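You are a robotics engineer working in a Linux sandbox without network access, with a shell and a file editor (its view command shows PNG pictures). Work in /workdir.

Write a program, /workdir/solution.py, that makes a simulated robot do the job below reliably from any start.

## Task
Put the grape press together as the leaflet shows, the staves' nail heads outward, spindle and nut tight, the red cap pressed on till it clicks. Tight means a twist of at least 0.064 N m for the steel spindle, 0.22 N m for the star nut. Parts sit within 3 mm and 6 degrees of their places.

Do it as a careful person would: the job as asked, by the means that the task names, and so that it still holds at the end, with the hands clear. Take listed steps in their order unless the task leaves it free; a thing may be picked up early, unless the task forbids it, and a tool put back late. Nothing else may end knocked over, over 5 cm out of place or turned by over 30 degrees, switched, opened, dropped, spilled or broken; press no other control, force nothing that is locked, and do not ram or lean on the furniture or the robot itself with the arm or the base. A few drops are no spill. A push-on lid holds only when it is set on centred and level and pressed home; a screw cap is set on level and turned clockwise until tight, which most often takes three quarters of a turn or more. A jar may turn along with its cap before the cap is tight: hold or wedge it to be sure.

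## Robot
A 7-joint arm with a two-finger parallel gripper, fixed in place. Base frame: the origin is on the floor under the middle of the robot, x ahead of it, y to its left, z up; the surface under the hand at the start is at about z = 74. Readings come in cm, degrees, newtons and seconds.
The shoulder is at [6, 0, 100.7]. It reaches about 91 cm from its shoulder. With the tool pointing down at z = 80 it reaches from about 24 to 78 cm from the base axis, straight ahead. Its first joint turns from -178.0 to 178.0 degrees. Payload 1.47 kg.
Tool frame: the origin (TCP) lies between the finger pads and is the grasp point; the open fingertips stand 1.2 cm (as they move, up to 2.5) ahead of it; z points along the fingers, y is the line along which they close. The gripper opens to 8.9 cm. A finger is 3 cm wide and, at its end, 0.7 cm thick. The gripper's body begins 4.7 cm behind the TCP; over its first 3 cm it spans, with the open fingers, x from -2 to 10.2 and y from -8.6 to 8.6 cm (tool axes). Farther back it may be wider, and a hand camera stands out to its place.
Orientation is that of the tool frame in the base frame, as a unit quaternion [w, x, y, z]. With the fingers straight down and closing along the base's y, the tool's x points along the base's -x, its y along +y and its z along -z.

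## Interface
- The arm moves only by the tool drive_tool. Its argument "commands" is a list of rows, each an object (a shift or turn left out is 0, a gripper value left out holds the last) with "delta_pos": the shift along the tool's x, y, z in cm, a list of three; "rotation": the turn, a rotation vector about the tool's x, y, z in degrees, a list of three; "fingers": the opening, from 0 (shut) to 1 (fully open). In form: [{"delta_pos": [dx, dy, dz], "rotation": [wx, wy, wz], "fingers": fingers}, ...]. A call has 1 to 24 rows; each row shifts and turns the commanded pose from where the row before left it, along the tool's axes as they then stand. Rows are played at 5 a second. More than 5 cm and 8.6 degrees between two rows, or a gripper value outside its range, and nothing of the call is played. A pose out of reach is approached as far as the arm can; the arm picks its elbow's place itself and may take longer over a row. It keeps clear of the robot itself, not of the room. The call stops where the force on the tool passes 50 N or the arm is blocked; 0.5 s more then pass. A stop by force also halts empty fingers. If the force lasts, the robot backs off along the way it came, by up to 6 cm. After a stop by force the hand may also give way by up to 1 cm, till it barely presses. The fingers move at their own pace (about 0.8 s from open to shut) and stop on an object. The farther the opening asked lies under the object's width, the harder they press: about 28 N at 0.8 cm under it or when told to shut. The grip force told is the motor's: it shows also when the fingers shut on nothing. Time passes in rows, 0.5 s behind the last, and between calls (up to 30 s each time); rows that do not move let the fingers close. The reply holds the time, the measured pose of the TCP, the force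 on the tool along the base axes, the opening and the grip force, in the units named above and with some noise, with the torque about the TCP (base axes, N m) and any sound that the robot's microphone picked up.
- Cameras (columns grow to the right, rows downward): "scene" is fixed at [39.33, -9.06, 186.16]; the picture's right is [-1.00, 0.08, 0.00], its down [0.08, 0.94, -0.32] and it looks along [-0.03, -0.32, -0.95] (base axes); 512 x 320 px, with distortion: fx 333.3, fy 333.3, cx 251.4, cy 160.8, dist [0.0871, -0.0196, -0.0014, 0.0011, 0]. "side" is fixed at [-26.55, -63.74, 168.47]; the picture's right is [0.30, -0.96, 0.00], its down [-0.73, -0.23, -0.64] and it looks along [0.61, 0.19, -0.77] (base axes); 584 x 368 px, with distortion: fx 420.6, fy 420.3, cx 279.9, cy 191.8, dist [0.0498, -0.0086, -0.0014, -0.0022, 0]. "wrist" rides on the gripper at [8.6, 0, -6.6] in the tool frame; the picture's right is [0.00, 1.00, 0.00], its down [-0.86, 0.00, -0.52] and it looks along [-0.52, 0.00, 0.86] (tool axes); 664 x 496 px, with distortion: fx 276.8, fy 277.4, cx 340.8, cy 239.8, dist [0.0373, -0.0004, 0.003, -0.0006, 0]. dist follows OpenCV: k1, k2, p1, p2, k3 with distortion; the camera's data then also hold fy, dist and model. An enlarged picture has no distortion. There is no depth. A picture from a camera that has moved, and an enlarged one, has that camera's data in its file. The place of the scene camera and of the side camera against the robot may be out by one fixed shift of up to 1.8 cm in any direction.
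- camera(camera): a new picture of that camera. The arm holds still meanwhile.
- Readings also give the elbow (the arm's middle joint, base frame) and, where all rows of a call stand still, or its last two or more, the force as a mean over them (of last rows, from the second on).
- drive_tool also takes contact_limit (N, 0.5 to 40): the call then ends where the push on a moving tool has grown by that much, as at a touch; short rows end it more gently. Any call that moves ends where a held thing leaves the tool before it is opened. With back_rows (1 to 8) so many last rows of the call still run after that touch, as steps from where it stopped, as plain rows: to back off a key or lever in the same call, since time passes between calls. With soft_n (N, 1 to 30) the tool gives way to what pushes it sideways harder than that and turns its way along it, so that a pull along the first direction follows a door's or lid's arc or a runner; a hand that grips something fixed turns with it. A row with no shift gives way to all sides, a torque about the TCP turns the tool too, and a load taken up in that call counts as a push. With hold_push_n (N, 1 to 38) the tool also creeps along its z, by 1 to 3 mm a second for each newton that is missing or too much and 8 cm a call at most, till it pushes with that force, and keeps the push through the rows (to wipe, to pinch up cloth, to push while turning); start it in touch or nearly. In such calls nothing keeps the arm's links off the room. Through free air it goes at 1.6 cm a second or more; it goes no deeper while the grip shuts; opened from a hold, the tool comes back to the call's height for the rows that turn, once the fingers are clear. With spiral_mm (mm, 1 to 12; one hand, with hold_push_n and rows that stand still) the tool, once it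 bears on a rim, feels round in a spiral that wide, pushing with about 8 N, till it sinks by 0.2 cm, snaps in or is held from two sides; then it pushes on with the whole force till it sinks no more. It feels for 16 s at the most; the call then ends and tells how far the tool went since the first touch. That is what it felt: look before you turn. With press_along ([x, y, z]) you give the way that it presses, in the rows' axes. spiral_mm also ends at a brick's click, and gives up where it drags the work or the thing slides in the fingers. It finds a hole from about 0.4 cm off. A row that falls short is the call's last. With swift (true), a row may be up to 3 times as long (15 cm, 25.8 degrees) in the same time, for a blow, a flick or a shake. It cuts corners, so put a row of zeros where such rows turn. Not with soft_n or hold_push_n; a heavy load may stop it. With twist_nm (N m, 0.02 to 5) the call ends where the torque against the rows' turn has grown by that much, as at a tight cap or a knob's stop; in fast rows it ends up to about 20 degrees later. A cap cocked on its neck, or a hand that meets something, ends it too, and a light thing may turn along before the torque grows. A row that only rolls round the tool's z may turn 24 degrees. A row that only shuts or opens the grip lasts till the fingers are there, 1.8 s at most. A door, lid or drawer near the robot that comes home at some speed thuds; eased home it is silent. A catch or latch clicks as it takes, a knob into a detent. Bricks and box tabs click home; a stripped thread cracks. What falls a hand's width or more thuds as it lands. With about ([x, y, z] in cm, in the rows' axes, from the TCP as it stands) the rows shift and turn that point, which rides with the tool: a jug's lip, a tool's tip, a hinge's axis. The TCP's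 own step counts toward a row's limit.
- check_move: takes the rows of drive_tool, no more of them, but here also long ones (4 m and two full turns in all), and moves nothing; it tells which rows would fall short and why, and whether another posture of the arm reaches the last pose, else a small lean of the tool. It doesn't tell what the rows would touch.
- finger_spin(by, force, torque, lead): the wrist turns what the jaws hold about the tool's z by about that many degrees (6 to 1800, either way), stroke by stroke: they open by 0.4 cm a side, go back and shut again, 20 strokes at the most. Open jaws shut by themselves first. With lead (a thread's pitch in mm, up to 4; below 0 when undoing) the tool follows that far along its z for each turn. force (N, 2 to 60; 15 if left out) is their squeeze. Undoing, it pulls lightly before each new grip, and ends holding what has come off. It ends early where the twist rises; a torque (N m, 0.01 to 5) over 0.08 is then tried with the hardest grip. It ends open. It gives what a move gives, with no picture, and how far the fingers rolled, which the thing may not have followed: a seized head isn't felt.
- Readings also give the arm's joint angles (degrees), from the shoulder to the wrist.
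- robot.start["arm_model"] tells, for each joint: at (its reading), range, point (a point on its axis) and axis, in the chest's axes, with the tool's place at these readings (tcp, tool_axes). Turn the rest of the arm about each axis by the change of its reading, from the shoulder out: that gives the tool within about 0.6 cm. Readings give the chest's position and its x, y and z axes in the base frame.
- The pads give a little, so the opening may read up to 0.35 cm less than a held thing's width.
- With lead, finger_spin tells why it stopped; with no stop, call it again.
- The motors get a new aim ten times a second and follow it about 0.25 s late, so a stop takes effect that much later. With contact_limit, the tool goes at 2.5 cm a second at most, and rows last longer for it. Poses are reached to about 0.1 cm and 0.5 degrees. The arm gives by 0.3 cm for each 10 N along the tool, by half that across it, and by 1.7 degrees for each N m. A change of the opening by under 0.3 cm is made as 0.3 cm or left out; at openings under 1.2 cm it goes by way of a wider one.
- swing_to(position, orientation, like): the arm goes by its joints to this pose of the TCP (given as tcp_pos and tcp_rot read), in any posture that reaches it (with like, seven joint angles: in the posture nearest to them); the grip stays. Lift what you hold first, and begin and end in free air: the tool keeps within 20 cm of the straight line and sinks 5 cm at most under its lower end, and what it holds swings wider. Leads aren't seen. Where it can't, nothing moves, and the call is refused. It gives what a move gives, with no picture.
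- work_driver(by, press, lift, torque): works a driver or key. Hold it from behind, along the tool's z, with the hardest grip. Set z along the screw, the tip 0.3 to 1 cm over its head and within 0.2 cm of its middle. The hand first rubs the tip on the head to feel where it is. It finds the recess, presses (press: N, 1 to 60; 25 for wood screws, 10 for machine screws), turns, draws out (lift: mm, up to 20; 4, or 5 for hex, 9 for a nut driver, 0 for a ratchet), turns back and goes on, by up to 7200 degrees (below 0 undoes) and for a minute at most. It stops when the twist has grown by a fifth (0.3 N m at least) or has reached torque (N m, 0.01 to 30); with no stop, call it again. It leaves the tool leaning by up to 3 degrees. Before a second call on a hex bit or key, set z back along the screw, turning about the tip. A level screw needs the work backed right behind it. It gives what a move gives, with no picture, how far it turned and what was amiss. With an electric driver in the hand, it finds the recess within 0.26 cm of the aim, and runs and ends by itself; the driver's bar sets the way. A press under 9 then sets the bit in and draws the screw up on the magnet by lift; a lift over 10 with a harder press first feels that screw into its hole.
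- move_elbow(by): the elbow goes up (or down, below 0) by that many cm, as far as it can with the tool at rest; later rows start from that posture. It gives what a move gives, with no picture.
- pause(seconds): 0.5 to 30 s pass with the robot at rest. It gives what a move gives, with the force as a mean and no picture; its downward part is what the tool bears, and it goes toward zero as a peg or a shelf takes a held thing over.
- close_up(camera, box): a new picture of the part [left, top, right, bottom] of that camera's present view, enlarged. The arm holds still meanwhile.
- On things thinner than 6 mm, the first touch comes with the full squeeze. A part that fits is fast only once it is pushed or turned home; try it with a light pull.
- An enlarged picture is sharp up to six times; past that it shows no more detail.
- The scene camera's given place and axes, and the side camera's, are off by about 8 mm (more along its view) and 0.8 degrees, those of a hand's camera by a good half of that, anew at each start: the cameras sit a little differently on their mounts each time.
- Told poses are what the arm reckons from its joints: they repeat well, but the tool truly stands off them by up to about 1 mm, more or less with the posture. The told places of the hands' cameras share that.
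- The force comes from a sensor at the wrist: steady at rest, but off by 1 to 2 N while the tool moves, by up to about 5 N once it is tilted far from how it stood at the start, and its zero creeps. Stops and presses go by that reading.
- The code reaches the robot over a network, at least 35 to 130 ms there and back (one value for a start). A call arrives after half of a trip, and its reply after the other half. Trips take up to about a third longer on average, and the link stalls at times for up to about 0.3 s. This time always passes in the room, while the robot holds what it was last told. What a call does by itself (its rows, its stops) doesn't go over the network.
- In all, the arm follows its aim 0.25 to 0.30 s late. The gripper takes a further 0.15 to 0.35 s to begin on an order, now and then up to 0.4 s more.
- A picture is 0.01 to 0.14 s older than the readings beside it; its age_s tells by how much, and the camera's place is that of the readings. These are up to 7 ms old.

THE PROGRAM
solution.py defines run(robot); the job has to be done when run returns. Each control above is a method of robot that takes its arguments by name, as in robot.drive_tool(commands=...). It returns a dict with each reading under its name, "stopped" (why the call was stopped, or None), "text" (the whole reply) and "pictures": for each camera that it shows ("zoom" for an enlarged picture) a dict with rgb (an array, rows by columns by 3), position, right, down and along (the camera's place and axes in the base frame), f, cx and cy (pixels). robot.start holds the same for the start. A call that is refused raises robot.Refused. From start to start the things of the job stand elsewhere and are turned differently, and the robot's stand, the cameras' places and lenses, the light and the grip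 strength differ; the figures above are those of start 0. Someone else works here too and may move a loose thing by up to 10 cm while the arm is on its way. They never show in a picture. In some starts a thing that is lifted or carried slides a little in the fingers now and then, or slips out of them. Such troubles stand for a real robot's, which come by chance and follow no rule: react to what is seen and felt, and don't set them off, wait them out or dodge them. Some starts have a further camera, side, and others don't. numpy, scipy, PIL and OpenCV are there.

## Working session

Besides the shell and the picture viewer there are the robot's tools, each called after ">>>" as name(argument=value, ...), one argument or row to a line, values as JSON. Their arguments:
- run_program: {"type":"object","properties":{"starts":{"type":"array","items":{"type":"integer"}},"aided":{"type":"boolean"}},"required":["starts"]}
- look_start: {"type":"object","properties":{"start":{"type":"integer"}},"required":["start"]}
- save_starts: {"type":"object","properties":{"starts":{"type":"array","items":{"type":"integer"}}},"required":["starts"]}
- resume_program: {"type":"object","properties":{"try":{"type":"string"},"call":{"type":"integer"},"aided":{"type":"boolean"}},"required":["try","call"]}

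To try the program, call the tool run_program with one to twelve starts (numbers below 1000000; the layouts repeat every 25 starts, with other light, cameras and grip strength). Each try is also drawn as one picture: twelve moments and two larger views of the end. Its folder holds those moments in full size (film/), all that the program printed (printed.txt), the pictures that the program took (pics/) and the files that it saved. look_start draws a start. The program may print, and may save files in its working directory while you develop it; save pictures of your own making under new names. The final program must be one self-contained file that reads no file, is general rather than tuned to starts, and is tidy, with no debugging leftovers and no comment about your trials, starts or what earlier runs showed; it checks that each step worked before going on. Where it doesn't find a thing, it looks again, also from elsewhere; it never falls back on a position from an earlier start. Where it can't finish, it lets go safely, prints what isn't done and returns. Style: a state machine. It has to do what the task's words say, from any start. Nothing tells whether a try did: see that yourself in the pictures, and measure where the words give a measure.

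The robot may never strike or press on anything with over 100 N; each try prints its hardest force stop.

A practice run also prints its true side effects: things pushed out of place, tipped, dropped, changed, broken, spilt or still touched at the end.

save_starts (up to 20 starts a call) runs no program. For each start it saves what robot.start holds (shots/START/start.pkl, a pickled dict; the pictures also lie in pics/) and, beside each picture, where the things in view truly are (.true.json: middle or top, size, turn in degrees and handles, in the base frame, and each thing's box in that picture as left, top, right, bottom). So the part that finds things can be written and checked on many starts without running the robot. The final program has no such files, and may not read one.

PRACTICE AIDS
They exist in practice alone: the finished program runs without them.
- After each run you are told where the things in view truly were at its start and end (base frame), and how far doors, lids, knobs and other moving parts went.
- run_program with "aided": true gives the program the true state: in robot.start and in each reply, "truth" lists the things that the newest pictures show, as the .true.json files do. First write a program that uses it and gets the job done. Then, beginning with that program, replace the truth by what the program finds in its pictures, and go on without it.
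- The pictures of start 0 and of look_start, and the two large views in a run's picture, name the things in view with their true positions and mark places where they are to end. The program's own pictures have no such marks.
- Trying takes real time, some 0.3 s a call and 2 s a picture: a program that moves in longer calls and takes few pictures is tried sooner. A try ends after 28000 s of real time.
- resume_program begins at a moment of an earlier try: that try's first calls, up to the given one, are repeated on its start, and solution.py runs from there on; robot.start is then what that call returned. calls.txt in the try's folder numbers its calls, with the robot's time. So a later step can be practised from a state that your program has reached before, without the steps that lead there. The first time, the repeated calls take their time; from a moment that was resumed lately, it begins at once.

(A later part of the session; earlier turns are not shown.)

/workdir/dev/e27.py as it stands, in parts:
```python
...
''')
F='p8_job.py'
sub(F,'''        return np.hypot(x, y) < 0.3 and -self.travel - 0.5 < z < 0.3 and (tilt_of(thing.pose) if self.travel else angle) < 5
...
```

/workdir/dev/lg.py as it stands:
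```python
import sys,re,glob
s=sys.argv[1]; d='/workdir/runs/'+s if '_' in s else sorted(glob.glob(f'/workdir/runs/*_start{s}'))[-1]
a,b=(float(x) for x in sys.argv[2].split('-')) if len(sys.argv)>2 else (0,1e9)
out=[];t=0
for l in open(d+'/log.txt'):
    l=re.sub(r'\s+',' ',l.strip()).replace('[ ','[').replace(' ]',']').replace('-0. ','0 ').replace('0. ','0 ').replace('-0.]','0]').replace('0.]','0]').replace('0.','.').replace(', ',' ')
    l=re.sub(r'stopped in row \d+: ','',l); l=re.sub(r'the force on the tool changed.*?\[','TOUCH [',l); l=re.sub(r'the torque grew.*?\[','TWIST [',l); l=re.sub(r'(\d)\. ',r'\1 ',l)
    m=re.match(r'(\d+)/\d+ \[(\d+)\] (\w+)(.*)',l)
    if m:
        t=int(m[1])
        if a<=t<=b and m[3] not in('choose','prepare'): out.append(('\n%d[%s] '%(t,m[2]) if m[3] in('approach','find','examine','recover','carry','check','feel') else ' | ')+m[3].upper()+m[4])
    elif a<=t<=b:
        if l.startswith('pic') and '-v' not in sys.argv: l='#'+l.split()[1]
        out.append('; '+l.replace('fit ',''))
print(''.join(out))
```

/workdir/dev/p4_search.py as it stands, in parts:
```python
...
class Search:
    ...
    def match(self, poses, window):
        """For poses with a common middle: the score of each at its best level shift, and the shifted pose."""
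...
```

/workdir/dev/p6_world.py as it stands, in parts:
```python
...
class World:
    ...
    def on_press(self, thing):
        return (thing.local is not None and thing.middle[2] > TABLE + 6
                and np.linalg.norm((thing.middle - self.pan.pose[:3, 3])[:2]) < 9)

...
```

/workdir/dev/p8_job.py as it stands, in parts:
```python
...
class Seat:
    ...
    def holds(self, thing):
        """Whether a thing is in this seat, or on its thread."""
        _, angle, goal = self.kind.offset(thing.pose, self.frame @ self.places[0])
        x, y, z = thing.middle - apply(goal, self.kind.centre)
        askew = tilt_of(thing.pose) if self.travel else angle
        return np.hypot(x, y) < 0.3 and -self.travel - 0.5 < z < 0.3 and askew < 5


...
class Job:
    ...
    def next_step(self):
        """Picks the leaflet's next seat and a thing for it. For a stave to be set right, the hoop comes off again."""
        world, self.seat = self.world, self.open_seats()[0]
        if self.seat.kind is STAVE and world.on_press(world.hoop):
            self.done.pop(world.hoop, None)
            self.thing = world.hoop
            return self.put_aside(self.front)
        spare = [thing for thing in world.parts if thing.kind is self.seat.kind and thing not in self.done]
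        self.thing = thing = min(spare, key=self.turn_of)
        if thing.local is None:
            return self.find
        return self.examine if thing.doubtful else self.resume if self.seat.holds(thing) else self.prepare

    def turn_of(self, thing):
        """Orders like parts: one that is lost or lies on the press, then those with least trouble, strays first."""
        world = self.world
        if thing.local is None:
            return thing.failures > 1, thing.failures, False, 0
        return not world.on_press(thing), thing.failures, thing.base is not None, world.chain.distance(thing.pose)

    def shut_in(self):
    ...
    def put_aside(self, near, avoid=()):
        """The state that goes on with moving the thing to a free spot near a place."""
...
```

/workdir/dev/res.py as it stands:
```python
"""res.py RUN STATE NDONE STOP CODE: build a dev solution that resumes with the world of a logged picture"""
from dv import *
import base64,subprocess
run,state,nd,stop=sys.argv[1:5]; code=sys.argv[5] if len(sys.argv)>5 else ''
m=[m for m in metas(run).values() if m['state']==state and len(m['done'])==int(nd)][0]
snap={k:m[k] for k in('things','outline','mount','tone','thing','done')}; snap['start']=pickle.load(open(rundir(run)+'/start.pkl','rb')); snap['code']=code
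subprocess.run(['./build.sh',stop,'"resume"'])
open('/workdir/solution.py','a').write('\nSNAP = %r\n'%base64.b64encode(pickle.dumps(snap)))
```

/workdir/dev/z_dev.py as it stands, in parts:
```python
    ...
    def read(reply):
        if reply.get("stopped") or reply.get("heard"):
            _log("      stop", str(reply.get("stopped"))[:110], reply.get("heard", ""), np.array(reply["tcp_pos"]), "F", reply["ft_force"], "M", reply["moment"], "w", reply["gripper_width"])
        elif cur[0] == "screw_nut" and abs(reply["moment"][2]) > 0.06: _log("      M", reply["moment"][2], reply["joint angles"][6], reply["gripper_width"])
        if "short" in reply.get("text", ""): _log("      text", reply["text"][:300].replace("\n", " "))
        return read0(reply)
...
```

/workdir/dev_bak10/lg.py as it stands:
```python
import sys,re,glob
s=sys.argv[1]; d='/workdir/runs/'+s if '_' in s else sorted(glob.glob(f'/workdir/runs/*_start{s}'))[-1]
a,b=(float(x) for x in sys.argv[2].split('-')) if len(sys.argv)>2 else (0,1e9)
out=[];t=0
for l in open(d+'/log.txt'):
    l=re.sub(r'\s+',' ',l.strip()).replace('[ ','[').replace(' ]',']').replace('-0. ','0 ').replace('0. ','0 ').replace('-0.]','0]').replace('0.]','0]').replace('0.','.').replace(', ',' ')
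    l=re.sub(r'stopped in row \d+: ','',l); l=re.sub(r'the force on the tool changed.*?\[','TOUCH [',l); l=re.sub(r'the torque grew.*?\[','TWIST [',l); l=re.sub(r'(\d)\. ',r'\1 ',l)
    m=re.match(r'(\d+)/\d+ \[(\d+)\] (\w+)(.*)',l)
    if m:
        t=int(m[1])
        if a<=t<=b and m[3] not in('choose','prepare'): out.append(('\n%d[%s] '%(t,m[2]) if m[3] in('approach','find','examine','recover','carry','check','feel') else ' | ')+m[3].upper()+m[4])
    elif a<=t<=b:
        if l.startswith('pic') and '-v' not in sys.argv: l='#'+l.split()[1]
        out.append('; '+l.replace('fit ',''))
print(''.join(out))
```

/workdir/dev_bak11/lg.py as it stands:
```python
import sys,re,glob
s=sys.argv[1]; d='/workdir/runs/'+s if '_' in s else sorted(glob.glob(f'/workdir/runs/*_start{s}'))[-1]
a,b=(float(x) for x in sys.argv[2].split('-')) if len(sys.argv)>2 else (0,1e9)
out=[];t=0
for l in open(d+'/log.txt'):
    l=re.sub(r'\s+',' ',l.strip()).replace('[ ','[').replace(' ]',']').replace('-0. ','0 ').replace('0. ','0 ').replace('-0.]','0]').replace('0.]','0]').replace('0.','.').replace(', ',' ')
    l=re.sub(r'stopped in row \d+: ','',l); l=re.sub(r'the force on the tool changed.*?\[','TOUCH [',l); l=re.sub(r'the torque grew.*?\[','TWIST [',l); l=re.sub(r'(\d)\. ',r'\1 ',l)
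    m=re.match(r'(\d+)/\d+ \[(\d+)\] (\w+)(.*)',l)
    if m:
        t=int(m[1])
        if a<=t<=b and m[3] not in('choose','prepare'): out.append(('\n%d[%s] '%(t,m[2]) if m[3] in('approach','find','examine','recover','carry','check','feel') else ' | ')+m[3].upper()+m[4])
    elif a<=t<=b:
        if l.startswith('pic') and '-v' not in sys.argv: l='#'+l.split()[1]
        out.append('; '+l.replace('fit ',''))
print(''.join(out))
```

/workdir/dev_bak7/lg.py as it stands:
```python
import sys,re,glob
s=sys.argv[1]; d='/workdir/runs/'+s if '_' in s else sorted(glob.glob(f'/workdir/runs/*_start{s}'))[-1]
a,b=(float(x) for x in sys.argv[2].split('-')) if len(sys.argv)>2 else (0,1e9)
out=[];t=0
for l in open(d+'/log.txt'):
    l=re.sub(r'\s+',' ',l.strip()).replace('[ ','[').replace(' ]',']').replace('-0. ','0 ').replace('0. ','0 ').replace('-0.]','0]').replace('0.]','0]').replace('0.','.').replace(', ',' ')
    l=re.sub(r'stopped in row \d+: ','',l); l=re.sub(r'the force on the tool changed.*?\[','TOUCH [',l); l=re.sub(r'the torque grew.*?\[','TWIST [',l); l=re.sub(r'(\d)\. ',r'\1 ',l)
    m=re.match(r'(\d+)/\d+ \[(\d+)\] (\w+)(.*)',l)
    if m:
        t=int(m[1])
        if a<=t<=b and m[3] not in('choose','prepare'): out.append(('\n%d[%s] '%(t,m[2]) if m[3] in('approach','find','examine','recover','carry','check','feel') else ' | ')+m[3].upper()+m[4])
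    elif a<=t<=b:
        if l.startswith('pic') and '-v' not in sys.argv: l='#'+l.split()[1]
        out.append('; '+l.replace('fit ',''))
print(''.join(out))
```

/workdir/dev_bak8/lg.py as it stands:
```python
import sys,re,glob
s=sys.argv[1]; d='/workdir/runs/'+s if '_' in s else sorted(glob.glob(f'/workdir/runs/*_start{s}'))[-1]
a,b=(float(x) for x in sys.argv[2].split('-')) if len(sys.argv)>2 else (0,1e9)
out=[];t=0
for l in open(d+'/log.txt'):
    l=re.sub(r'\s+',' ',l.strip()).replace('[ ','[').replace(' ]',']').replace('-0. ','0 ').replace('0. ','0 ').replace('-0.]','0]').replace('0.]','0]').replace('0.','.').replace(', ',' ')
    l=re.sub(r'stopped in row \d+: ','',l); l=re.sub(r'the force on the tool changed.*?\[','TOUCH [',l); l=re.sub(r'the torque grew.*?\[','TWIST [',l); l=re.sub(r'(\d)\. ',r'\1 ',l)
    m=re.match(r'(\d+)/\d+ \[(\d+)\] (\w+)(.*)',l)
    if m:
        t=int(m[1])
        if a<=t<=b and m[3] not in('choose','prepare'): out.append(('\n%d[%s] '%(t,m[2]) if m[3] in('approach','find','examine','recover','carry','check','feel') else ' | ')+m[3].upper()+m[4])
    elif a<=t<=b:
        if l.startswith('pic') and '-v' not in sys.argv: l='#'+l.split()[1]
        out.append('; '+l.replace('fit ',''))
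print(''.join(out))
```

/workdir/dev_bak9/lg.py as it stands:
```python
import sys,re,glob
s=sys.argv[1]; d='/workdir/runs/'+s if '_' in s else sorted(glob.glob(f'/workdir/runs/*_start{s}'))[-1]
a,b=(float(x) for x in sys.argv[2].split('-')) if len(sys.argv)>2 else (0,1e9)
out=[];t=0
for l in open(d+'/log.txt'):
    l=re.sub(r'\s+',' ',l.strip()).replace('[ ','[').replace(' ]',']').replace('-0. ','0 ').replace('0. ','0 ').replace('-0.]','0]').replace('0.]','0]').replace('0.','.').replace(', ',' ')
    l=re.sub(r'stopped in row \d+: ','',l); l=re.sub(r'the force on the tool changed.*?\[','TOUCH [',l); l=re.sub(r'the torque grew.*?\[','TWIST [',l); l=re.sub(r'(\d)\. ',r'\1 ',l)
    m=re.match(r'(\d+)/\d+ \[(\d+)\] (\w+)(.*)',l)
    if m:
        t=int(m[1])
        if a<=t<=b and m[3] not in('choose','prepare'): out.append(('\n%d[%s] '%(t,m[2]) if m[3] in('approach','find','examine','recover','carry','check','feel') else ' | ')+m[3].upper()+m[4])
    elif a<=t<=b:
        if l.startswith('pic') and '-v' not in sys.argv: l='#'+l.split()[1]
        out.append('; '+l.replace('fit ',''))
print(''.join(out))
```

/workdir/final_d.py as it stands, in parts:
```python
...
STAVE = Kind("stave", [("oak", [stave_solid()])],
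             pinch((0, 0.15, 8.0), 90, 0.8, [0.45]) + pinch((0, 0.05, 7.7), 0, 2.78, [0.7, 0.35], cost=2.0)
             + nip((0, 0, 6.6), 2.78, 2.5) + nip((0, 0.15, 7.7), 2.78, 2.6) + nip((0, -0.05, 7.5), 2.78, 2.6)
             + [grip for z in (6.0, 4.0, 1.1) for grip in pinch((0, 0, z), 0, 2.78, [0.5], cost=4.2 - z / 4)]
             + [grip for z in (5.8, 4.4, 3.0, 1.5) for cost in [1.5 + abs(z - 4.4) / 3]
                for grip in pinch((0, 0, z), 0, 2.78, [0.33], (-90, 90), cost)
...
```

>>> resume_program(
  try="050_start341",
  call=425,
)

```text
start 341: the program ran to its end; ended at 2098 s after 645 calls; force stops 0; side effects: none; picture: runs/055_start341/film.png
truly, at the start (base frame, cm): press pan middle [66.0, -0.5, 78.3], turned -89.0 degrees; oak stave middle [44.7, 27.8, 79.2], turned -87.0 degrees; oak stave middle [49.7, 28.1, 79.2], turned -87.0 degrees; oak stave middle [54.7, 28.4, 79.2], turned -87.0 degrees; oak stave middle [59.7, 28.7, 79.2], turned -87.0 degrees; oak stave middle [64.6, 29.0, 79.2], turned -87.0 degrees; oak stave middle [45.0, 22.8, 79.2], turned -87.0 degrees; oak stave middle [50.0, 23.1, 79.2], turned -87.0 degrees; oak stave middle [55.0, 23.4, 79.2], turned -87.0 degrees; oak stave middle [60.0, 23.7, 79.2], turned -87.0 degrees; oak stave middle [64.9, 24.0, 79.2], turned -87.0 degrees; drain grid middle [67.3, -23.0, 75.7], turned -174.0 degrees; iron hoop middle [43.3, 6.2, 74.7], turned -86.0 degrees; pressing board middle [54.9, -30.0, 78.0], turned -73.0 degrees; pressing board middle [65.8, -39.5, 78.0], turned 8.0 degrees; thrust plate middle [48.6, -9.4, 74.5], turned -108.0 degrees
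truly, at the end (base frame, cm): press pan middle [66.0, -0.5, 78.3], turned -89.0 degrees; oak stave middle [70.6, 7.9, 85.4], turned 127.0 degrees; oak stave middle [67.6, 10.0, 85.4], turned 163.0 degrees; oak stave middle [64.0, 9.9, 85.4], turned -161.0 degrees; oak stave middle [61.2, 7.7, 85.4], turned -125.0 degrees; oak stave middle [60.1, 4.3, 85.4], turned -89.0 degrees; oak stave middle [71.8, 4.4, 85.4], turned 91.0 degrees; oak stave middle [70.7, 1.0, 85.4], turned 55.0 degrees; oak stave middle [67.8, -1.1, 85.4], turned 19.0 degrees; oak stave middle [64.2, -1.2, 85.4], turned -17.0 degrees; oak stave middle [61.3, 0.9, 85.4], turned -53.0 degrees; drain grid middle [66.0, 4.4, 82.7], turned -142.0 degrees; iron hoop middle [66.0, 4.4, 88.9], turned -89.0 degrees; pressing board middle [68.7, 4.5, 86.6], turned -90.0 degrees; pressing board middle [63.5, 4.3, 86.6], turned 91.0 degrees; thrust plate middle [48.6, -9.4, 74.5], turned -108.0 degrees
Trouble in 'review': the hoop no longer sits in its place
Trouble in 'check': the hoop does not sit in its place
Trouble in 'review': the stave no longer sits in its place
Trouble in 'review': the stave no longer sits in its place
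Trouble in 'review': the stave no longer sits in its place
Trouble in 'check': the stave does not sit in its place
Trouble in 'review': the stave no longer sits in its place
Trouble in 'check': the stave does not sit in its place
Trouble in 'review': the stave no longer sits in its place
done 15 t 2098.2 real 1492
```

```bash
cd /workdir/dev && python lg.py 055_start341 0-2200 | cut -c1-520 | tail -50
```

```text
1290[11] EXAMINE; #59; #60; #61; pan+ r.25 s.66 [-.02 0 -.01] [0 0 0]; thrust plate r.70 s.98 [.07 .01 0] [0 0 0]; colour .00; out stave 1.38 [67.7 -.9 85.3] [0 .06 -1.] 1.06 [67.7 -.9 85.6] [-.02 .07 1.] | NEXT_STEP | RESUME
1303[11] CHECK; #62; pan+ r.25 s.70 [-.05 .01 -.01] [0 0 .1]; stave r.50 s.61 [-.04 .05 .03] [-.5 -.5 -.1] | REVIEW; #63; #64; #65; pan+ r.25 s.70 [.05 -.02 0] [0 0 -.1]; stave r.50 s.44 [-.03 .15 .18] [-1.7 -.3 -.1]; colour .57; #66; #67; pan+ r.25 s.70 [-.02 .02 -.01] [0 0 -.2]; stave r.50 s.54 [-.06 -.06 .03] [.6 -.7 -.1]; colour .50; colour .59; TROUBLE the stave no longer sits in its place
1344[11] RECOVER | NEXT_STEP
1346[11] EXAMINE; #68; #69; #70; pan+ r.25 s.70 [-.01 0 -.01] [0 0 .1]; spout r.70 s.64 [.09 .01 0] [0 0 .2]; colour .54; colour .52; colour .00; out stave 1.36 [71.5 4.4 85.3] [0 .05 -1.] 1.01 [71.5 4.4 85.3] [0 .12 .99] | NEXT_STEP | RESUME
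1359[11] CHECK; #71; pan+ r.25 s.74 [.02 .01 -.01] [0 0 .1]; stave r.50 s.51 [.1 -.04 -.11] [.5 1.2 0]; colour .58; #72; #73; pan+ r.25 s.67 [-.01 -.01 -.01] [0 0 0]; stave r.50 s.53 [-.04 -.06 .05] [.8 -.5 .1]; colour .48; colour .57; TROUBLE the stave does not sit in its place
1388[11] RECOVER | REVIEW; #74; #75; #76; pan+ r.25 s.69 [.02 0 0] [0 0 .1]; stave r.50 s.85 [-.04 0 .11] [.1 -.3 -.1]; pan+ r.25 s.69 [0 0 0] [0 0 0]; stave r.50 s.57 [-.01 -.02 -.05] [.3 -.1 .2]; colour .41; pan+ r.25 s.70 [0 0 0] [0 0 0]; stave r.50 s.68 [.06 .12 -.17] [-1.3 .6 -.1]; pan+ r.25 s.70 [0 0 0] [0 0 0]; stave r.50 s.77 [.01 .13 -.19] [-1.5 .3 0]; colour .42; colour .60; colour .49; pan+ r.25 s.70 [0 0 0] [0 0 0]; stave r.50 s.71 [0 .11 -.14] [-1.2 -.2 .3]; colour .27; colour .34; pan+ r.25 s.69 [0 0 
1399[11] EXAMINE; #77; #78; #79; pan+ r.25 s.70 [0 0 -.01] [0 0 -.1]; spout r.70 s.34 [.08 -.04 0] [0 0 .2]; colour .00; colour .00; colour .54; spout r.70 s.37 [.02 -.57 0] [0 0 -1.7]; spout r.70 s.27 [.1 .08 0] [0 0 .7]; spout r.70 s.28 [.34 -.18 0] [0 0 -2.6]; spout r.70 s.24 [.38 -.47 0] [0 0 -1.3]; spout r.70 s.23 [.3 -.23 0] [0 0 -.1]; spout r.70 s.25 [.41 -.33 0] [0 0 -.4]; spout r.70 s.24 [.32 -.5 0] [0 0 .4]; spout r.70 s.25 [.34 -.41 0] [0 0 -1.2]; out stave 1.42 [71.5 4.4 85.3] [0 .05 -1.] 1.12 [71.5 4.4
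1414[11] CHECK; #80; pan+ r.25 s.70 [-.02 -.01 0] [0 0 .1]; stave r.50 s.66 [-.07 .03 0] [-.3 -.8 0] | REVIEW; #81; #82; #83; pan+ r.25 s.69 [.02 .02 0] [0 0 .1]; stave r.50 s.82 [-.03 0 .11] [.1 -.3 -.1]; pan+ r.25 s.69 [0 0 0] [0 0 0]; stave r.50 s.54 [-.02 -.01 -.07] [.3 -.2 .1]; colour .44; #84; #85; pan+ r.25 s.69 [-.01 .01 0] [0 0 -.3]; stave r.50 s.57 [-.02 .08 -.03] [-.8 -.2 -.2]; colour .59; pan+ r.25 s.69 [.01 -.01 0] [0 0 .2]; stave r.50 s.62 [.06 .12 -.16] [-1.4 .6 .1]; pan+ r.25 s.69 [0 0 0] [0 0 0]; s
1469[11] RECOVER | NEXT_STEP
1471[11] EXAMINE; #88; #89; #90; pan+ r.25 s.65 [0 -.01 -.02] [0 0 0]; thrust plate r.70 s.98 [.06 0 0] [0 0 0]; colour .00; out stave 1.36 [67.7 -.9 85.3] [0 .06 -1.] 1.06 [67.8 -.9 85.6] [-.01 .07 1.] | NEXT_STEP | RESUME
1481[11] CHECK; #91; pan+ r.25 s.70 [-.04 0 0] [0 0 .1]; stave r.50 s.52 [-.08 -.05 -.1] [.6 -.9 0]; #92; #93; pan+ r.25 s.67 [.04 .01 -.01] [0 0 -.1]; stave r.50 s.54 [.03 .07 -.1] [-.8 .3 .5]; colour .40; TROUBLE the stave does not sit in its place
1511[11] RECOVER | REVIEW; #94; #95; #96; pan+ r.25 s.69 [-.01 .01 0] [0 0 0]; stave r.50 s.78 [-.04 0 .11] [0 -.2 0]; pan+ r.25 s.70 [0 0 0] [0 0 0]; stave r.50 s.58 [-.01 -.03 .1] [.6 .1 0]; colour .43; pan+ r.25 s.69 [0 0 0] [0 0 0]; stave r.50 s.64 [.04 .12 -.17] [-1.4 .4 .1]; pan+ r.25 s.69 [0 0 0] [0 0 0]; stave r.50 s.75 [0 .11 -.26] [-1.3 .3 .2]; colour .47; colour .45; pan+ r.25 s.69 [0 0 0] [0 0 0]; stave r.50 s.83 [0 .19 .02] [-2.3 -.2 .1]; colour .32; colour .27; colour .59; pan+ r.25 s.69 [0 0 0] [0 0 
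1532[10] RECOVER | NEXT_STEP
1533[10] EXAMINE; #99; #100; #101; pan+ r.25 s.67 [.02 -.01 -.01] [0 0 .1]; thrust plate r.70 s.96 [.06 .04 0] [0 0 0]; out stave 1.27 [67.8 -.9 85.2] [0 .05 -1.] .99 [67.8 -.9 85.3] [0 -.11 .99] | NEXT_STEP
1544[10] APPROACH stave w1.3~ o2.9 take [-1 62 91 -4 11 -20] leave [8 38 84 2 15 8.] -> table0; #102; stave r.25 s.84 [-.02 -.01 0] [.1 0 .1] | GRASP
1582[10] CARRY w .79 F [1.1 .8 -.3]; #103 | LOWER | RELEASE [.03 -.01 -.02] F [.3 1.1 2.6]
1593[10] CHECK | NEXT_STEP
1594[10] EXAMINE; #104; #105; #106; pan+ r.25 s.68 [-.02 0 -.01] [0 0 -.1]; spout r.70 s.58 [-.07 -.01 0] [0 0 -.9]; colour .48; colour .00; colour .47; out stave 1.32 [71.7 4.5 85.3] [-.02 0 -1.] 1.05 [71.8 4.5 85.7] [.04 .01 1.] | NEXT_STEP | RESUME
1609[10] CHECK; #107; pan+ r.25 s.72 [-.04 .03 0] [0 0 -.1]; stave r.50 s.82 [0 -.02 .04] [.2 0 -.1] | NEXT_STEP
1630[11] EXAMINE; #108; #109; #110; hoop r.70 s.72 [.11 .06 -.01] [0 0 -.5]; thrust plate r.70 s.83 [-.07 .02 0] [0 0 0]; colour .00; star nut r.70 s.87 [-.04 .04 0] [0 0 -.2]; colour .00; out stave 1.25 [44 3.1 75.4] [-.09 -.98 .19] 1.24 [44 3.5 75.4] [.09 -.97 -.21] | NEXT_STEP
1642[11] APPROACH stave w2.8 o4.4 take [10 39 77 -12 -50 97.] leave [-20 63 81 -8 -49 -80] -> table0; #111; stave r.25 s.86 [.03 .07 0] [.1 0 -.1] | GRASP
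1675[11] CARRY w 2.84 F [1.2 1.1 .2]; #112; stave r.25 s.62 [.04 -.01 .03] [0 1 0]; stave r.25 s.61 [-.04 .01 .1] [-.1 .1 .1]; stave r.25 s.72 [-.08 .02 .13] [-.3 -.1 .4]; stave r.25 s.62 [-.06 -.01 .03] [.1 -.2 -.1]; stave r.25 s.71 [.02 .03 .09] [-.4 .6 .4]; stave r.25 s.60 [-.05 -.02 .1] [.3 -.2 -.3]; stave r.25 s.59 [-.06 0 .01] [0 0 .1]; stave r.25 s.65 [-.04 .02 .09] [-.2 0 .2]; stave r.25 s.57 [-.09 -.02 -.05] [.2 -.3 0]; stave r.25 s.78 [-.11 .03 .04] [-.4 -.4 .4]; stave r.25 s.53 [-.05 -.02 .08] [.3 -.2 -.
1689[11] CHECK | NEXT_STEP
1690[11] EXAMINE; #113; #114; #115; pressing board r.70 s.85 [-.02 -.06 0] [0 .1 -.4]; colour .00; pressing board r.70 s.82 [.15 -.01 0] [0 .1 -.4]; cup r.70 s.63 [.1 -.13 0] [0 0 -.1]; thrust plate r.70 s.93 [.08 -.08 0] [0 0 -.1]; cap r.70 s.91 [.04 -.03 0] [0 0 0]; out stave 1.35 [61.6 -27.3 74.6] [0 -1 0] 1.33 [61.3 -27.6 74.6] [0 -1 0] | NEXT_STEP
1702[11] APPROACH stave w2.8 o4.4 take [-26 62 77 0 0 -81.] leave [-22 64 77 0 0 8.] -> table89; #116; stave r.25 s.91 [.01 0 0] [.6 -.4 .1] | GRASP
1737[11] CARRY w 2.81 F [1.6 1.3 -.2]; #117; stave r.25 s.69 [-.07 0 .04] [0 .5 -.1]; stave r.25 s.70 [-.09 0 .06] [0 .4 -.1]; stave r.25 s.73 [.07 0 .08] [0 1.7 0]; stave r.25 s.61 [-.02 0 -.03] [0 -1.8 0]; stave r.25 s.53 [-.01 0 -.08] [0 .7 .1]; stave r.25 s.37 [.02 0 .01] [0 -.7 -.1]; stave r.25 s.74 [.04 0 -.14] [0 -1.2 0]; stave r.25 s.72 [0 0 -.07] [0 1.1 -.1]; stave r.25 s.51 [-.08 0 -.02] [0 -.1 0]; stave r.25 s.61 [-.07 0 -.09] [0 1.4 0]; stave r.25 s.51 [-.02 0 .07] [0 -.7 .1]; stave r.25 s.55 [.01 0 -.1
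1748[11] CHECK | NEXT_STEP
1749[11] EXAMINE; #118; #119; #120; pressing board r.70 s.78 [.02 -.01 0] [0 0 -2.4]; colour .00; pressing board r.70 s.84 [.13 -.02 0] [.1 0 -.8]; cup r.70 s.67 [.16 -.15 0] [0 0 .1]; colour .00; cap r.70 s.91 [.04 -.03 0] [0 0 0]; out stave 1.32 [66.1 -24.1 74.6] [0 -1 0] 1.31 [65.7 -23.9 74.6] [0 -1 0] | NEXT_STEP
1762[11] APPROACH stave w2.8 o4.4 take [-21 61 77 59 -9 9.] leave [24 57 83 28 -11 -159.] -> rack; #121; stave r.25 s.83 [.01 -.01 0] [.4 .7 -.1] | GRASP
1791[11] CARRY w 2.81 F [1.2 .6 -.1]; #122; stave r.25 s.95 [-.09 .02 .03] [-.3 .3 .2]; rack+ r.25 s.64 [0 .06 0] [0 0 0] | LOWER; stop TOUCH [57.76 23.54 82.68] F [1.0 .8 1.1] M [-.1 .19 -.05] w 2.81 | RELEASE [.05 -.01 -.03] F [1 .8 1.1]
1812[11] CHECK | NEXT_STEP
1813[11] EXAMINE; #123; #124; #125; rack+ r.25 s.69 [-.01 -.1 .01] [0 0 0]; spout r.70 s.66 [-.03 .41 0] [0 0 -2.3]; colour .59; colour .00; out stave 1.31 [64.5 23.8 76.6] [0 -1 0] 1.24 [64.1 23.8 76.6] [0 -1 0] | NEXT_STEP
1827[11] APPROACH stave w2.8 o4.4 take [23 60 79 38 -13 19.] leave [-20 63 81 -8 -49 -80] -> table0; #126; stave r.25 s.99 [-.04 .02 0] [0 .3 -.1] | GRASP
1866[11] CARRY w 2.81 F [1.3 1.1 .1]; #127; stave r.25 s.84 [-.06 .01 .06] [-.1 -.1 .1] | LOWER; stop TOUCH [65.28 -21.86 81.05] F [1.2 .6 1.2] M [.03 .1 -.07] w 2.81 | RELEASE [0 -.09 .06] F [1.2 .6 1.2]
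1880[11] CHECK | NEXT_STEP
1881[11] EXAMINE; #128; #129; #130; pressing board r.70 s.87 [-.02 -.01 .01] [0 .1 -.4]; colour .00; pressing board r.70 s.83 [.14 -.01 0] [0 .1 -.4]; cup r.70 s.68 [.08 -.13 0] [0 0 0]; thrust plate r.70 s.92 [.06 -.08 0] [0 0 -.1]; cap r.70 s.91 [.03 -.03 0] [0 0 0]; out stave 1.27 [64 -24 78.2] [0 0 -1.] .94 [64.1 -24 78.4] [0 .04 1.] | NEXT_STEP
1894[11] APPROACH stave w.8 o2.4 take [-22 63 84 0 0 8.] leave [-1 62 91 0 0 -20] -> pan; #131; stave r.25 s.85 [-.01 .01 0] [.3 .1 -.3]; colour .39 | GRASP
1918[11] CARRY w .79 F [1.2 .8 .6]; #132; stave r.25 s.86 [-.08 0 .01] [-.1 -.4 0]; pan+ r.25 s.72 [.08 -.06 0] [0 0 .2] | LOWER; stop TOUCH [67.7 -.99 92.34] F [.9 .5 1.3] M [-.09 .27 .01] w .79 | LOWER [-.05 -.02] | RELEASE [-.02 .02 .86] F [0 .7 -.3]
1931[11] CHECK; #133; pan+ r.25 s.66 [0 0 0] [0 0 0]; stave r.50 s.82 [.02 .02 0] [-.2 .3 .3]; colour .57 | REVIEW; #134; #135; #136; pan+ r.25 s.70 [-.02 .03 0] [0 0 0]; stave r.50 s.88 [-.02 0 .09] [.1 -.3 0]; pan+ r.25 s.71 [0 0 0] [0 0 0]; stave r.50 s.73 [-.01 -.03 .11] [.2 -.1 -.3]; colour .49; pan+ r.25 s.70 [0 0 0] [0 0 0]; stave r.50 s.76 [.01 .01 .06] [-.1 .1 .1]; colour .42; pan+ r.25 s.70 [0 0 0] [0 0 0]; stave r.50 s.89 [0 .01 .05] [-.2 0 -.1]; colour .44; colour .50; pan+ r.25 s.70 [0 0 0] [0 0 0]; st
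1946[12] EXAMINE; #137; #138; #139; thrust plate r.70 s.76 [-.1 .02 -.01] [0 0 0]; colour .00; star nut r.70 s.89 [-.06 .04 0] [0 0 -.3]; colour .00; out hoop 1.12 [44.1 6.1 74.7] [0 0 -1.] .88 [44.1 6.1 74.6] [.03 -.01 -1.] | NEXT_STEP
1960[12] APPROACH hoop w1.0 o2.6 take [17 44 77 0 0 -42.] leave [12 61 91 0 0 -79.] -> pan; #140; hoop r.25 s.80 [.02 -.01 0] [0 0 .2] | GRASP
1995[12] CARRY w 1.01 F [1.9 .9 -1.2]; #141; hoop r.25 s.81 [-.06 -.03 0] [.1 -.4 .2]; pan+ r.25 s.64 [-.02 .01 0] [0 0 0] | LOWER | RELEASE [.04 .03 -.08] F [1.3 1.1 1.6]
2007[12] CHECK; #142; pan+ r.25 s.67 [.03 0 -.01] [0 0 .1]; hoop r.50 s.83 [0 -.03 -.1] [0 .1 -.1] | NEXT_STEP
2009[13] EXAMINE; #143; #144; #145; out pressing board 1.17 [54.8 -30 76.5] [0 0 -1.] .77 [54.7 -3.1 76.5] [0 0 -1.] | NEXT_STEP
2024[13] APPROACH pressing board w4.0 o5.6 take [-32 57 83 0 0 -49.] leave [4 61 91 0 0 3.] -> pan; #146; pressing board r.25 s.80 [-.03 -.02 0] [0 -.1 .1] | GRASP
2049[13] CARRY w 4.0 F [1.9 1 0]; #147; pressing board r.25 s.75 [-.03 0 .07] [0 -.7 .1]; pan+ r.25 s.79 [.01 -.02 0] [0 0 -.1] | LOWER | RELEASE [.09 .09 -.02] F [1.4 1.2 2.2]
2066[13] CHECK; #148; pan+ r.25 s.72 [-.03 0 -.01] [0 0 0]; pressing board r.50 s.97 [-.05 .01 -.2] [-.1 -.4 -.2] | NEXT_STEP
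2068[14] APPROACH pressing board w4.0 o5.6 take [-34 72 83 7 -8 49.] leave [4 58 92 10 -1 3.] -> pan; #149; pressing board r.70 s.87 [.05 .01 0] [0 0 .1] | GRASP
2081[14] CARRY w 4.0 F [1.5 .9 -.7]; #150; pressing board r.25 s.83 [-.05 -.01 .07] [0 .5 .1]; pan+ r.25 s.67 [-.02 0 0] [0 0 0] | LOWER | RELEASE [.02 -.01 -.09] F [1.2 .5 1.9]
2096[14] CHECK; #151; pan+ r.25 s.72 [.01 -.01 0] [0 0 -.1]; pressing board r.50 s.91 [-.04 -.05 -.13] [.3 .1 .6]; colour .54
```

```bash
cd /workdir/dev && python lg.py 055_start341 0-1290 | cut -c1-420 | tail -32
```

```text
 | REVIEW; #1; #2; #3; pan+ r.25 s.70 [-.02 -.01 0] [0 0 0]; hoop r.50 s.39 [.11 -.02 .01] [-.9 .5 -2.1]; colour .08; colour .27; colour .21; #4; #5; pan+ r.25 s.64 [0 -.01 0] [0 0 -.1]; hoop r.50 s.41 [-.03 .03 -.01] [-.2 -.1 -1.6]; colour .17; colour .32; TROUBLE the hoop no longer sits in its place
800[12] RECOVER | NEXT_STEP
801[12] EXAMINE; #6; #7; #8; pan+ r.25 s.60 [-.02 0 0] [0 0 0]; pan+ r.70 s.60 [-.02 0 0] [0 0 0]; spout r.70 s.65 [.07 .03 0] [0 0 .5]; colour .00; out hoop 1.03 [66.2 4.6 86.9] [-.19 .25 -.95] .82 [66.1 4.5 86.] [-.07 -.08 -.99] | NEXT_STEP
813[12] APPROACH hoop w1.0 o2.6 take [13 62 87 -12 11 -77.] leave [12 61 91 4 20 -79.] -> pan; #9; hoop r.25 s.85 [.06 -.05 0] [.9 .1 .1] | GRASP
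861[12] CARRY w 1.01 F [.4 1.1 -2.4]; #10; hoop r.25 s.85 [-.05 -.02 .02] [-.1 .1 .1]; pan+ r.25 s.74 [-.03 .04 -.01] [0 0 0] | LOWER | RELEASE [-.02 -.03 -.08] F [.6 .8 .4]
873[12] CHECK; #11; pan+ r.25 s.77 [.01 -.04 -.01] [0 0 0]; hoop r.50 s.34 [0 .01 -.07] [-.2 .2 .8]; colour .34; #12; #13; pan+ r.25 s.64 [.02 0 0] [0 0 0]; hoop r.50 s.37 [.01 .01 -.07] [.1 .7 -1.1]; colour .40; colour .15; TROUBLE the hoop does not sit in its place
883[12] RECOVER | REVIEW; #14; #15; #16; pan+ r.25 s.70 [.02 .02 0] [0 0 .1]; stave r.50 s.50 [-.06 -.08 -.08] [1 -.6 -.5]; colour .55; colour .25; colour .51; #17; #18; pan+ r.25 s.67 [-.01 0 -.01] [0 0 -.2]; stave r.50 s.61 [.01 .02 .24] [-.4 .2 -.6]; colour .49; colour .32; pan+ r.25 s.70 [.01 0 0] [0 0 .2]; stave r.50 s.41 [-.01 .05 -.02] [-.4 -.2 .3]; #19; #20; pan+ r.25 s.66 [-.02 .01 -.01] [0 0 -.2]; stave r.5
929[11] RECOVER | NEXT_STEP
931[11] EXAMINE; #25; #26; #27; pan+ r.25 s.68 [0 0 0] [0 0 -.1]; spout r.70 s.62 [.07 .07 0] [0 0 .4]; colour .00; out hoop .97 [65.7 4.7 86.9] [-.27 -.15 -.95] .75 [65.5 4.6 84.7] [-.22 -.25 -.94] | NEXT_STEP
943[11] APPROACH hoop w1.0 o2.6 take [13 61 86 5 -17 -78.] leave [18 45 77 0 0 -42.] -> table0; #28; hoop r.25 s.90 [0 -.05 0] [.8 .4 .1] | GRASP
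995[11] CARRY w 1.01 F [.5 .7 -2.3]; #29; hoop r.25 s.75 [-.07 -.01 .21] [-.1 1.2 0] | LOWER; stop TOUCH [48.76 14.1 76.63] F [.8 1.1 -2.0] M [.02 .0 .03] w 1.01 | RELEASE [.05 -.05 -.09] F [.8 1.1 -2.]
1004[11] CHECK | NEXT_STEP
1005[11] EXAMINE; #30; #31; #32; pan+ r.25 s.67 [.02 -.01 -.01] [0 0 .1]; hoop r.70 s.72 [.2 .04 0] [0 0 -.2]; thrust plate r.70 s.95 [.05 .03 0] [0 0 .1]; out stave 1.38 [64.3 -.9 85.3] [0 .07 -1.] 1.09 [64.3 -.8 85.4] [0 .11 .99] | NEXT_STEP
1021[11] APPROACH stave w1.3~ o2.9 take [-1 58 91 3 11 16.] leave [8 38 84 2 15 8.] -> table0; #33; stave r.25 s.76 [.02 -.02 0] [.3 .3 -.2] | GRASP
1062[11] CARRY w .79 F [.7 .9 -.1]; #34 | LOWER; stop TOUCH [43.98 5.55 84.13] F [.5 .6 1.0] M [-.15 .07 .04] w .79 | RELEASE [.03 -.04 .06] F [.5 .6 1.]
1072[11] CHECK | NEXT_STEP
1073[11] EXAMINE; #35; #36; #37; hoop r.70 s.69 [.11 .05 -.01] [.1 -.1 -.5]; thrust plate r.70 s.85 [-.07 -.01 0] [0 0 0]; colour .00; star nut r.70 s.88 [-.05 .02 0] [0 0 -.4]; colour .00; out stave 1.29 [44 3 75.2] [-.02 -.99 .11] 1.26 [44 3.5 75.2] [.08 -.98 -.16] | NEXT_STEP
1087[11] APPROACH stave w2.8 o4.4 take [11 39 77 -10 -45 101.] leave [-20 63 82 -8 -49 -80] -> table0; #38; stave r.25 s.97 [.01 .11 0] [-.3 0 -.1] | GRASP
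1119[11] CARRY w 2.81 F [.7 .7 -.2]; #39; stave r.25 s.77 [-.04 -.03 .08] [.3 -.9 -.2]; stave r.25 s.80 [-.06 -.02 .13] [.2 -.6 -.2]; stave r.25 s.82 [.11 -.02 .09] [.2 .9 -.2]; stave r.25 s.59 [-.05 -.02 .14] [.1 -.5 -.1]; stave r.25 s.68 [.03 -.02 -.12] [.1 .9 -.1]; stave r.25 s.53 [-.01 0 .2] [0 -.4 .1]; stave r.25 s.81 [-.08 -.03 .05] [.2 -.5 -.2]; stave r.25 s.90 [-.06 -.02 .06] [.1 -.6 -.1]; stave r.25 s.55 [-.
1132[11] CHECK | NEXT_STEP
1134[11] EXAMINE; #40; #41; #42; pressing board r.70 s.87 [-.02 -.03 0] [0 .1 -.3]; colour .00; pressing board r.70 s.86 [.16 0 0] [0 .1 -.3]; cup r.70 s.65 [.1 -.11 0] [0 0 -.1]; thrust plate r.70 s.91 [.07 -.08 0] [0 0 -.1]; cap r.70 s.91 [.04 -.04 0] [0 0 0]; out stave 1.33 [61.6 -28 74.6] [0 -1 0] 1.33 [61.8 -27.6 74.6] [0 -1 0] | NEXT_STEP
1147[11] APPROACH stave w2.8 o4.4 take [-26 62 77 -5 -50 96.] leave [-20 63 79 -7 -39 -80] -> table0; #43; stave r.25 s.89 [.01 -.05 0] [.1 0 .1] | GRASP
1177[11] CARRY w 2.81 F [.4 .6 -.1]; #44; stave r.25 s.96 [-.18 -.01 .09] [0 1 0] | LOWER; stop TOUCH [65.34 -21.76 79.3] F [1.1 .0 2.3] M [-.18 .15 .0] w 2.81 | RELEASE [.05 .01 .05] F [1.1 0 2.3]
1190[11] CHECK | NEXT_STEP
1192[11] EXAMINE; #45; #46; #47; pressing board r.70 s.83 [-.03 -.04 0] [0 0 -.2]; colour .00; pressing board r.70 s.83 [.16 0 0] [0 .1 -.4]; cup r.70 s.66 [.11 -.12 0] [0 0 -.1]; thrust plate r.70 s.92 [.09 -.08 -.01] [0 0 0]; cap r.70 s.91 [.05 -.02 0] [0 0 0]; out stave 1.24 [64.2 -23.8 78.2] [0 0 -1.] .90 [64.1 -23.9 78.6] [-.01 .03 1.] | NEXT_STEP
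1205[11] APPROACH stave w.8 o2.4 take [-22 63 84 0 0 8.] leave [-1 58 91 0 0 16.] -> pan; #48; stave r.25 s.90 [-.01 .01 0] [.3 .1 -.3]; colour .40 | GRASP
1229[11] CARRY w .79 F [1.2 .6 -.3]; #49; stave r.25 s.86 [-.08 -.01 0] [.1 -.4 0]; pan+ r.25 s.69 [-.02 .01 0] [0 0 -.1] | LOWER; stop TOUCH [64.31 -1.01 92.36] F [.2 1.5 .3] M [-.13 .19 .02] w .79 | LOWER [-.07 .04]; stop TOUCH [64.33 -.95 92.4] F [.0 .8 1.2] M [-.08 .15 .01] w .79
1241[11] FEEL [-.04 .09 1.27] F [0 .8 1.2] | WITHDRAW
1245[11] CARRY w .79 F [1 .9 -.4]; #50; stave r.25 s.88 [-.01 -.02 .01] [.2 0 0]; pan+ r.25 s.69 [.01 -.04 0] [0 0 0] | LOWER; stop TOUCH [64.33 -1.02 92.33] F [-.1 1.1 -.4] M [-.11 .13 .01] w .79 | RELEASE [-.01 .03 1.19] F [-.1 1.1 -.4]
1255[11] CHECK; #51; pan+ r.25 s.70 [.01 .01 -.01] [0 0 0]; stave r.50 s.84 [.02 .01 .01] [-.1 .2 .4]; colour .54 | REVIEW; #52; #53; #54; pan+ r.25 s.69 [-.02 .04 0] [0 0 .1]; stave r.50 s.72 [-.04 .23 .18] [-2.7 -.4 -.2]; colour .60; colour .58; pan+ r.25 s.69 [0 0 0] [0 0 0]; stave r.50 s.83 [-.05 .01 .15] [0 -.4 .1]; pan+ r.25 s.69 [0 0 0] [0 0 0]; stave r.50 s.65 [-.03 .01 -.46] [-.1 -.3 0]; colour .51; pan+ r.2
1288[11] RECOVER | NEXT_STEP
1290[11] EXAMINE; #59; #60; #61; pan+ r.25 s.66 [-.02 0 -.01] [0 0 0]; thrust plate r.70 s.98 [.07 .01 0] [0 0 0]; colour .00; out stave 1.38 [67.7 -.9 85.3] [0 .06 -1.] 1.06 [67.7 -.9 85.6] [-.02 .07 1.]
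```

```bash
cd /workdir/runs && ls 050_start345 051_start341 | head -30; cat ../dev/t79.py ../dev/t80.py ../dev/t81.py; ls | wc -l
```

```text
050_start345:
calls.txt
film
film.png
pics
printed.txt
solution.py

051_start341:
calls.txt
end.pkl
film
film.png
log.txt
meta.pkl
pics
printed.txt
solution.py
start.pkl
from off import *
ms=metas('051_start341'); m=ms[53]; job=job_of('051_start341',m); w=job.world
good=view_of(m)
print(good.tool[:3,3]); 
import json
v=views_of('050_start341',[407],4.0,m['mount'],m['tone'])[0]
print(v.tool[:3,3], w.chain.polar(v.tool))
pan=w.pan.pose
ims=[]
for vv in (good,v):
    T,s=fit_pose(PAN.mesh,pan,[vv],(0.5, 0.5, 0.03, 0.05, 0.05, 2),WIDE+FINE[-1:],[(BOARD.mesh,vv.tool@m['load'][1])],pan); print('pan',T[:3,3],s)
    start=vv.tool@m['load'][1]; job.arm.tool=vv.tool
    L=job.eyes.held(vv,False); B=vv.tool@L; print('board rel pan',(inv(T)@B)[:3,3],rotvec(inv(T)@B))
    H,s=fit_pose(HOOP.mesh,T@shift(z=14.2),[vv],(0.3,0.3,0.4,2,2,2),WIDE+FINE[-1:],[(BOARD.mesh,B)]); print('hoop',(inv(T)@H)[:3,3],rotvec(inv(T)@H),s)
    items=[(BOARD.mesh,B),(HOOP.mesh,T@shift(z=14.2))]+[(STAVE.mesh,T@turn(z=18+36*k)@flat(5.78,0,7.0,90)) for k in range(10)]
    im=overlay(vv,items,4)
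    ims.append(im[160:1120,840:1800])
cv2.imwrite('/workdir/tmp/m.png',np.hstack(ims)[...,::-1])
from off import *
ms=metas('051_start345')
n=[n for n,m in ms.items() if m['state']=='check' and len(m['done'])==11][0]
m=ms[n]; job=job_of('051_start345',m); w=job.world; th=job.thing
print(n,th.kind.name,th.middle)
ims=[]
for nums in ((357,360),(364,),(367,370)):
    job=job_of('051_start345',m); w=job.world; th=job.thing
    vs=views_of('050_start345',nums,2.4,m['mount'],m['tone'])
    print(nums,job.sits(th,vs))
    T,share=job.eyes.refit(th,vs,(0.08, 0.08, 0.4, 2, 2, 2), (0.5, 0.35) + FINE, frame=th.pose)
    cov=job.eyes.covers(STAVE,T,th)
    print(share,apply(T,STAVE.centre)-th.middle,STAVE.offset(T,th.pose)[1],[round(colour_share(STAVE,T,v,cov),2) for v in vs],nail_score(STAVE,T,vs,cov))
    for v in vs: ims.append(crop(v,[(STAVE.mesh,T)],th.middle,600,4))
ims.append(crop(view_of(m),[(STAVE.mesh,th.pose)],th.middle,600,4))
cv2.imwrite('/workdir/tmp/m.png',np.vstack([np.hstack(ims[:3]),np.hstack(ims[3:])])[...,::-1])
from dv import *
import random
from multiprocessing import Pool
def one(d):
    out=[]
    try: ms=metas(d)
    except Exception: return out
    for n,m in ms.items():
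        if m['state']!='check' or m['thing'] is None: continue
        job=job_of(d,m); w=job.world; th=job.thing
        if th.kind is not STAVE or th.base is not w.pan: continue
        v=view_of(m); job.eyes.follow(w.pan,[v]); true=th.local.copy()
        filled=[t.local for t in job.done if t.kind is STAVE]
        for k in range(10):
            L=turn(z=18+36*k)@flat(5.78,0,7.0,90)
            if any(np.linalg.norm((L-F)[:3,3])<1 for F in filled): continue
            pos=np.linalg.norm((L-true)[:3,3])<1
            if not pos and np.linalg.norm((L-true)[:3,3])>8: continue
            t=th if pos else next(s for s in w.staves if s not in job.done and s is not th) if len(job.done)<11 else None
            if t is None: continue
            keep=t.base,t.local; t.base,t.local=w.pan,L
            T,share=job.eyes.refit(t,[v],(0.08, 0.08, 0.4, 2, 2, 2), (0.5, 0.35) + FINE, frame=t.pose)
            cov=job.eyes.covers(STAVE,T,t)
            out.append((pos,share,colour_share(STAVE,T,v,cov),d,n,k))
            t.base,t.local=keep
    return out
ds=[os.path.basename(os.path.dirname(f)) for f in sorted(glob.glob('/workdir/runs/0[345][0-9]_*/meta.pkl'))]
ds=[d for d in ds if d[:3] in('033','040','045','051')]
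with Pool(2) as p: R=[x for o in p.map(one,ds) for x in o]
pickle.dump(R,open('/workdir/tmp/sits.pkl','wb'))
for pos in (True,False):
    a=np.array([r[1:3] for r in R if r[0]==pos]); print(pos,len(a)); print(np.percentile(a,[0,1,5,25,50,75,95,99,100],axis=0).T)
print(sorted([r for r in R if not r[0]],key=lambda r:-r[1])[:8])
281
```

```bash
cd /workdir/runs && python - <<'E'
import glob,re,collections,numpy as np
R=collections.defaultdict(list)
for f in sorted(glob.glob('0[345][0-9]_*/log.txt')):
    if f[:3] in('053','054','055') or f[:3]<'036': continue
    st=None
    for l in open(f):
        m=re.match(r'\d+/\d+ \[(\d+)\] (\w+)',l)
        if m: nd,st=int(m[1]),m[2]; continue
        m=re.match(r'\s+fit (.+) r0\.50 s([\d.]+) \[(.*?)\] \[(.*?)\]',l)
        if m and st in('check','review'):
            R[(st if st=='check' else st+str(nd),m[1])].append((float(m[2]),f[:14],np.array(m[3].split(),float),np.array(m[4].split(),float)))
for k,v in sorted(R.items()):
    s=np.array([x[0] for x in v]); print(k,len(s),np.percentile(s,[0,1,5,50]).round(2),'n<.55:',(s<=.55).sum(), 'n<.35',(s<=.35).sum())
    if k[1]=='stave':
        a=np.array([x[3] for x in v]); d=np.array([x[2] for x in v]); print('    tilt x',np.percentile(a[:,0],[0,1,5,50,95,99,100]).round(1),'dy',np.percentile(d[:,1],[0,1,5,50,95,99,100]).round(2))
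print(sorted(set(f[:3] for f in glob.glob('0[345][0-9]_*/log.txt'))))
E
```

```text
('check', 'cap') 32 [0.74 0.76 0.79 0.85] n<.55: 0 n<.35 0
('check', 'cup') 27 [0.83 0.84 0.85 0.88] n<.55: 0 n<.35 0
('check', 'drain grid') 38 [0.8  0.81 0.84 0.92] n<.55: 0 n<.35 0
('check', 'hoop') 26 [0.79 0.8  0.83 0.88] n<.55: 0 n<.35 0
('check', 'pressing board') 77 [0.66 0.71 0.73 0.9 ] n<.55: 0 n<.35 0
('check', 'spindle') 42 [0.82 0.83 0.84 0.94] n<.55: 0 n<.35 0
('check', 'spout') 23 [0.75 0.75 0.77 0.82] n<.55: 0 n<.35 0
('check', 'star nut') 35 [0.65 0.66 0.68 0.76] n<.55: 0 n<.35 0
('check', 'stave') 260 [0.67 0.7  0.76 0.88] n<.55: 0 n<.35 0
    tilt x [-0.8 -0.5 -0.4 -0.1  0.2  0.3  0.5] dy [-0.04 -0.03 -0.02  0.01  0.03  0.04  0.07]
('check', 'thrust plate') 35 [0.75 0.76 0.77 0.87] n<.55: 0 n<.35 0
('review2', 'cup') 4 [0.9  0.9  0.9  0.93] n<.55: 0 n<.35 0
('review20', 'cap') 23 [0.6  0.65 0.84 0.88] n<.55: 0 n<.35 0
('review20', 'cup') 23 [0.77 0.78 0.81 0.91] n<.55: 0 n<.35 0
('review20', 'hoop') 23 [0.69 0.7  0.73 0.83] n<.55: 0 n<.35 0
('review20', 'spout') 23 [0.65 0.65 0.66 0.86] n<.55: 0 n<.35 0
('review20', 'stave') 232 [0.56 0.63 0.72 0.83] n<.55: 0 n<.35 0
    tilt x [-1.2 -1.1 -0.8 -0.2  0.4  0.9  0.9] dy [-0.08 -0.07 -0.04  0.02  0.07  0.09  0.11]
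('review7', 'cap') 9 [0.87 0.87 0.87 0.9 ] n<.55: 0 n<.35 0
['030', '031', '032', '033', '036', '037', '038', '039', '040', '044', '045', '051', '053', '054', '055']
```

```bash
cd /workdir/dev && python - <<'E'
def sub(f,a,b):
    s=open(f).read(); assert s.count(a)==1,(f,a,s.count(a)); open(f,'w').write(s.replace(a,b))
sub('p8_job.py','''        if self.seat.kind is STAVE and world.on_press(world.hoop):
            self.done.pop(world.hoop, None)
            self.thing = world.hoop
            return self.put_aside(self.front)
        spare = [thing for thing in world.parts if thing.kind is self.seat.kind and thing not in self.done]
        self.thing = thing = min(spare, key=self.turn_of)
        if thing.local is None:
            return self.find
        return self.examine if thing.doubtful else self.resume if self.seat.holds(thing) else self.prepare
''','''        spare = [thing for thing in world.parts if thing.kind is self.seat.kind and thing not in self.done]
        self.thing = thing = min(spare, key=self.turn_of)
        if thing.local is None:
            return self.find
        if thing.doubtful:
            return self.examine
        seated = self.seat.holds(thing)
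        if thing.kind is STAVE and world.on_press(world.hoop) and not (seated and world.hoop in self.done):
            self.done.pop(world.hoop, None)
            self.thing = world.hoop
            return self.put_aside(self.front)
        return self.resume if seated else self.prepare
''')
sub('p8_job.py','''        return np.hypot(x, y) < 0.3 and -self.travel - 0.5 < z < 0.3 and askew < 5
''','''        leeway = 0.2 if self.kind is STAVE else 0.3  # staves that lean in let the hoop slip
        return np.hypot(x, y) < leeway and -self.travel - 0.5 < z < 0.3 and askew < 5
''')
E
python res.py 051_start345 check 11 13 "t=ths[snap['thing']]; t.hint=t.middle; t.put(None)"; sed -n 310,325p ../runs/050_start345/calls.txt | cut -c1-200
```

```text
2600 ../solution.py
310 557.6 s drive_tool
311 559.2 s drive_tool
312 560.4 s drive_tool
313 561.8 s drive_tool
314 563.0 s drive_tool
315 563.8 s drive_tool
316 563.8 s camera
317 568.7 s drive_tool
318 569.5 s drive_tool
319 569.5 s camera
320 570.6 s drive_tool
321 572.0 s drive_tool
322 572.8 s drive_tool
323 572.8 s camera
324 574.0 s drive_tool
325 574.8 s drive_tool
```

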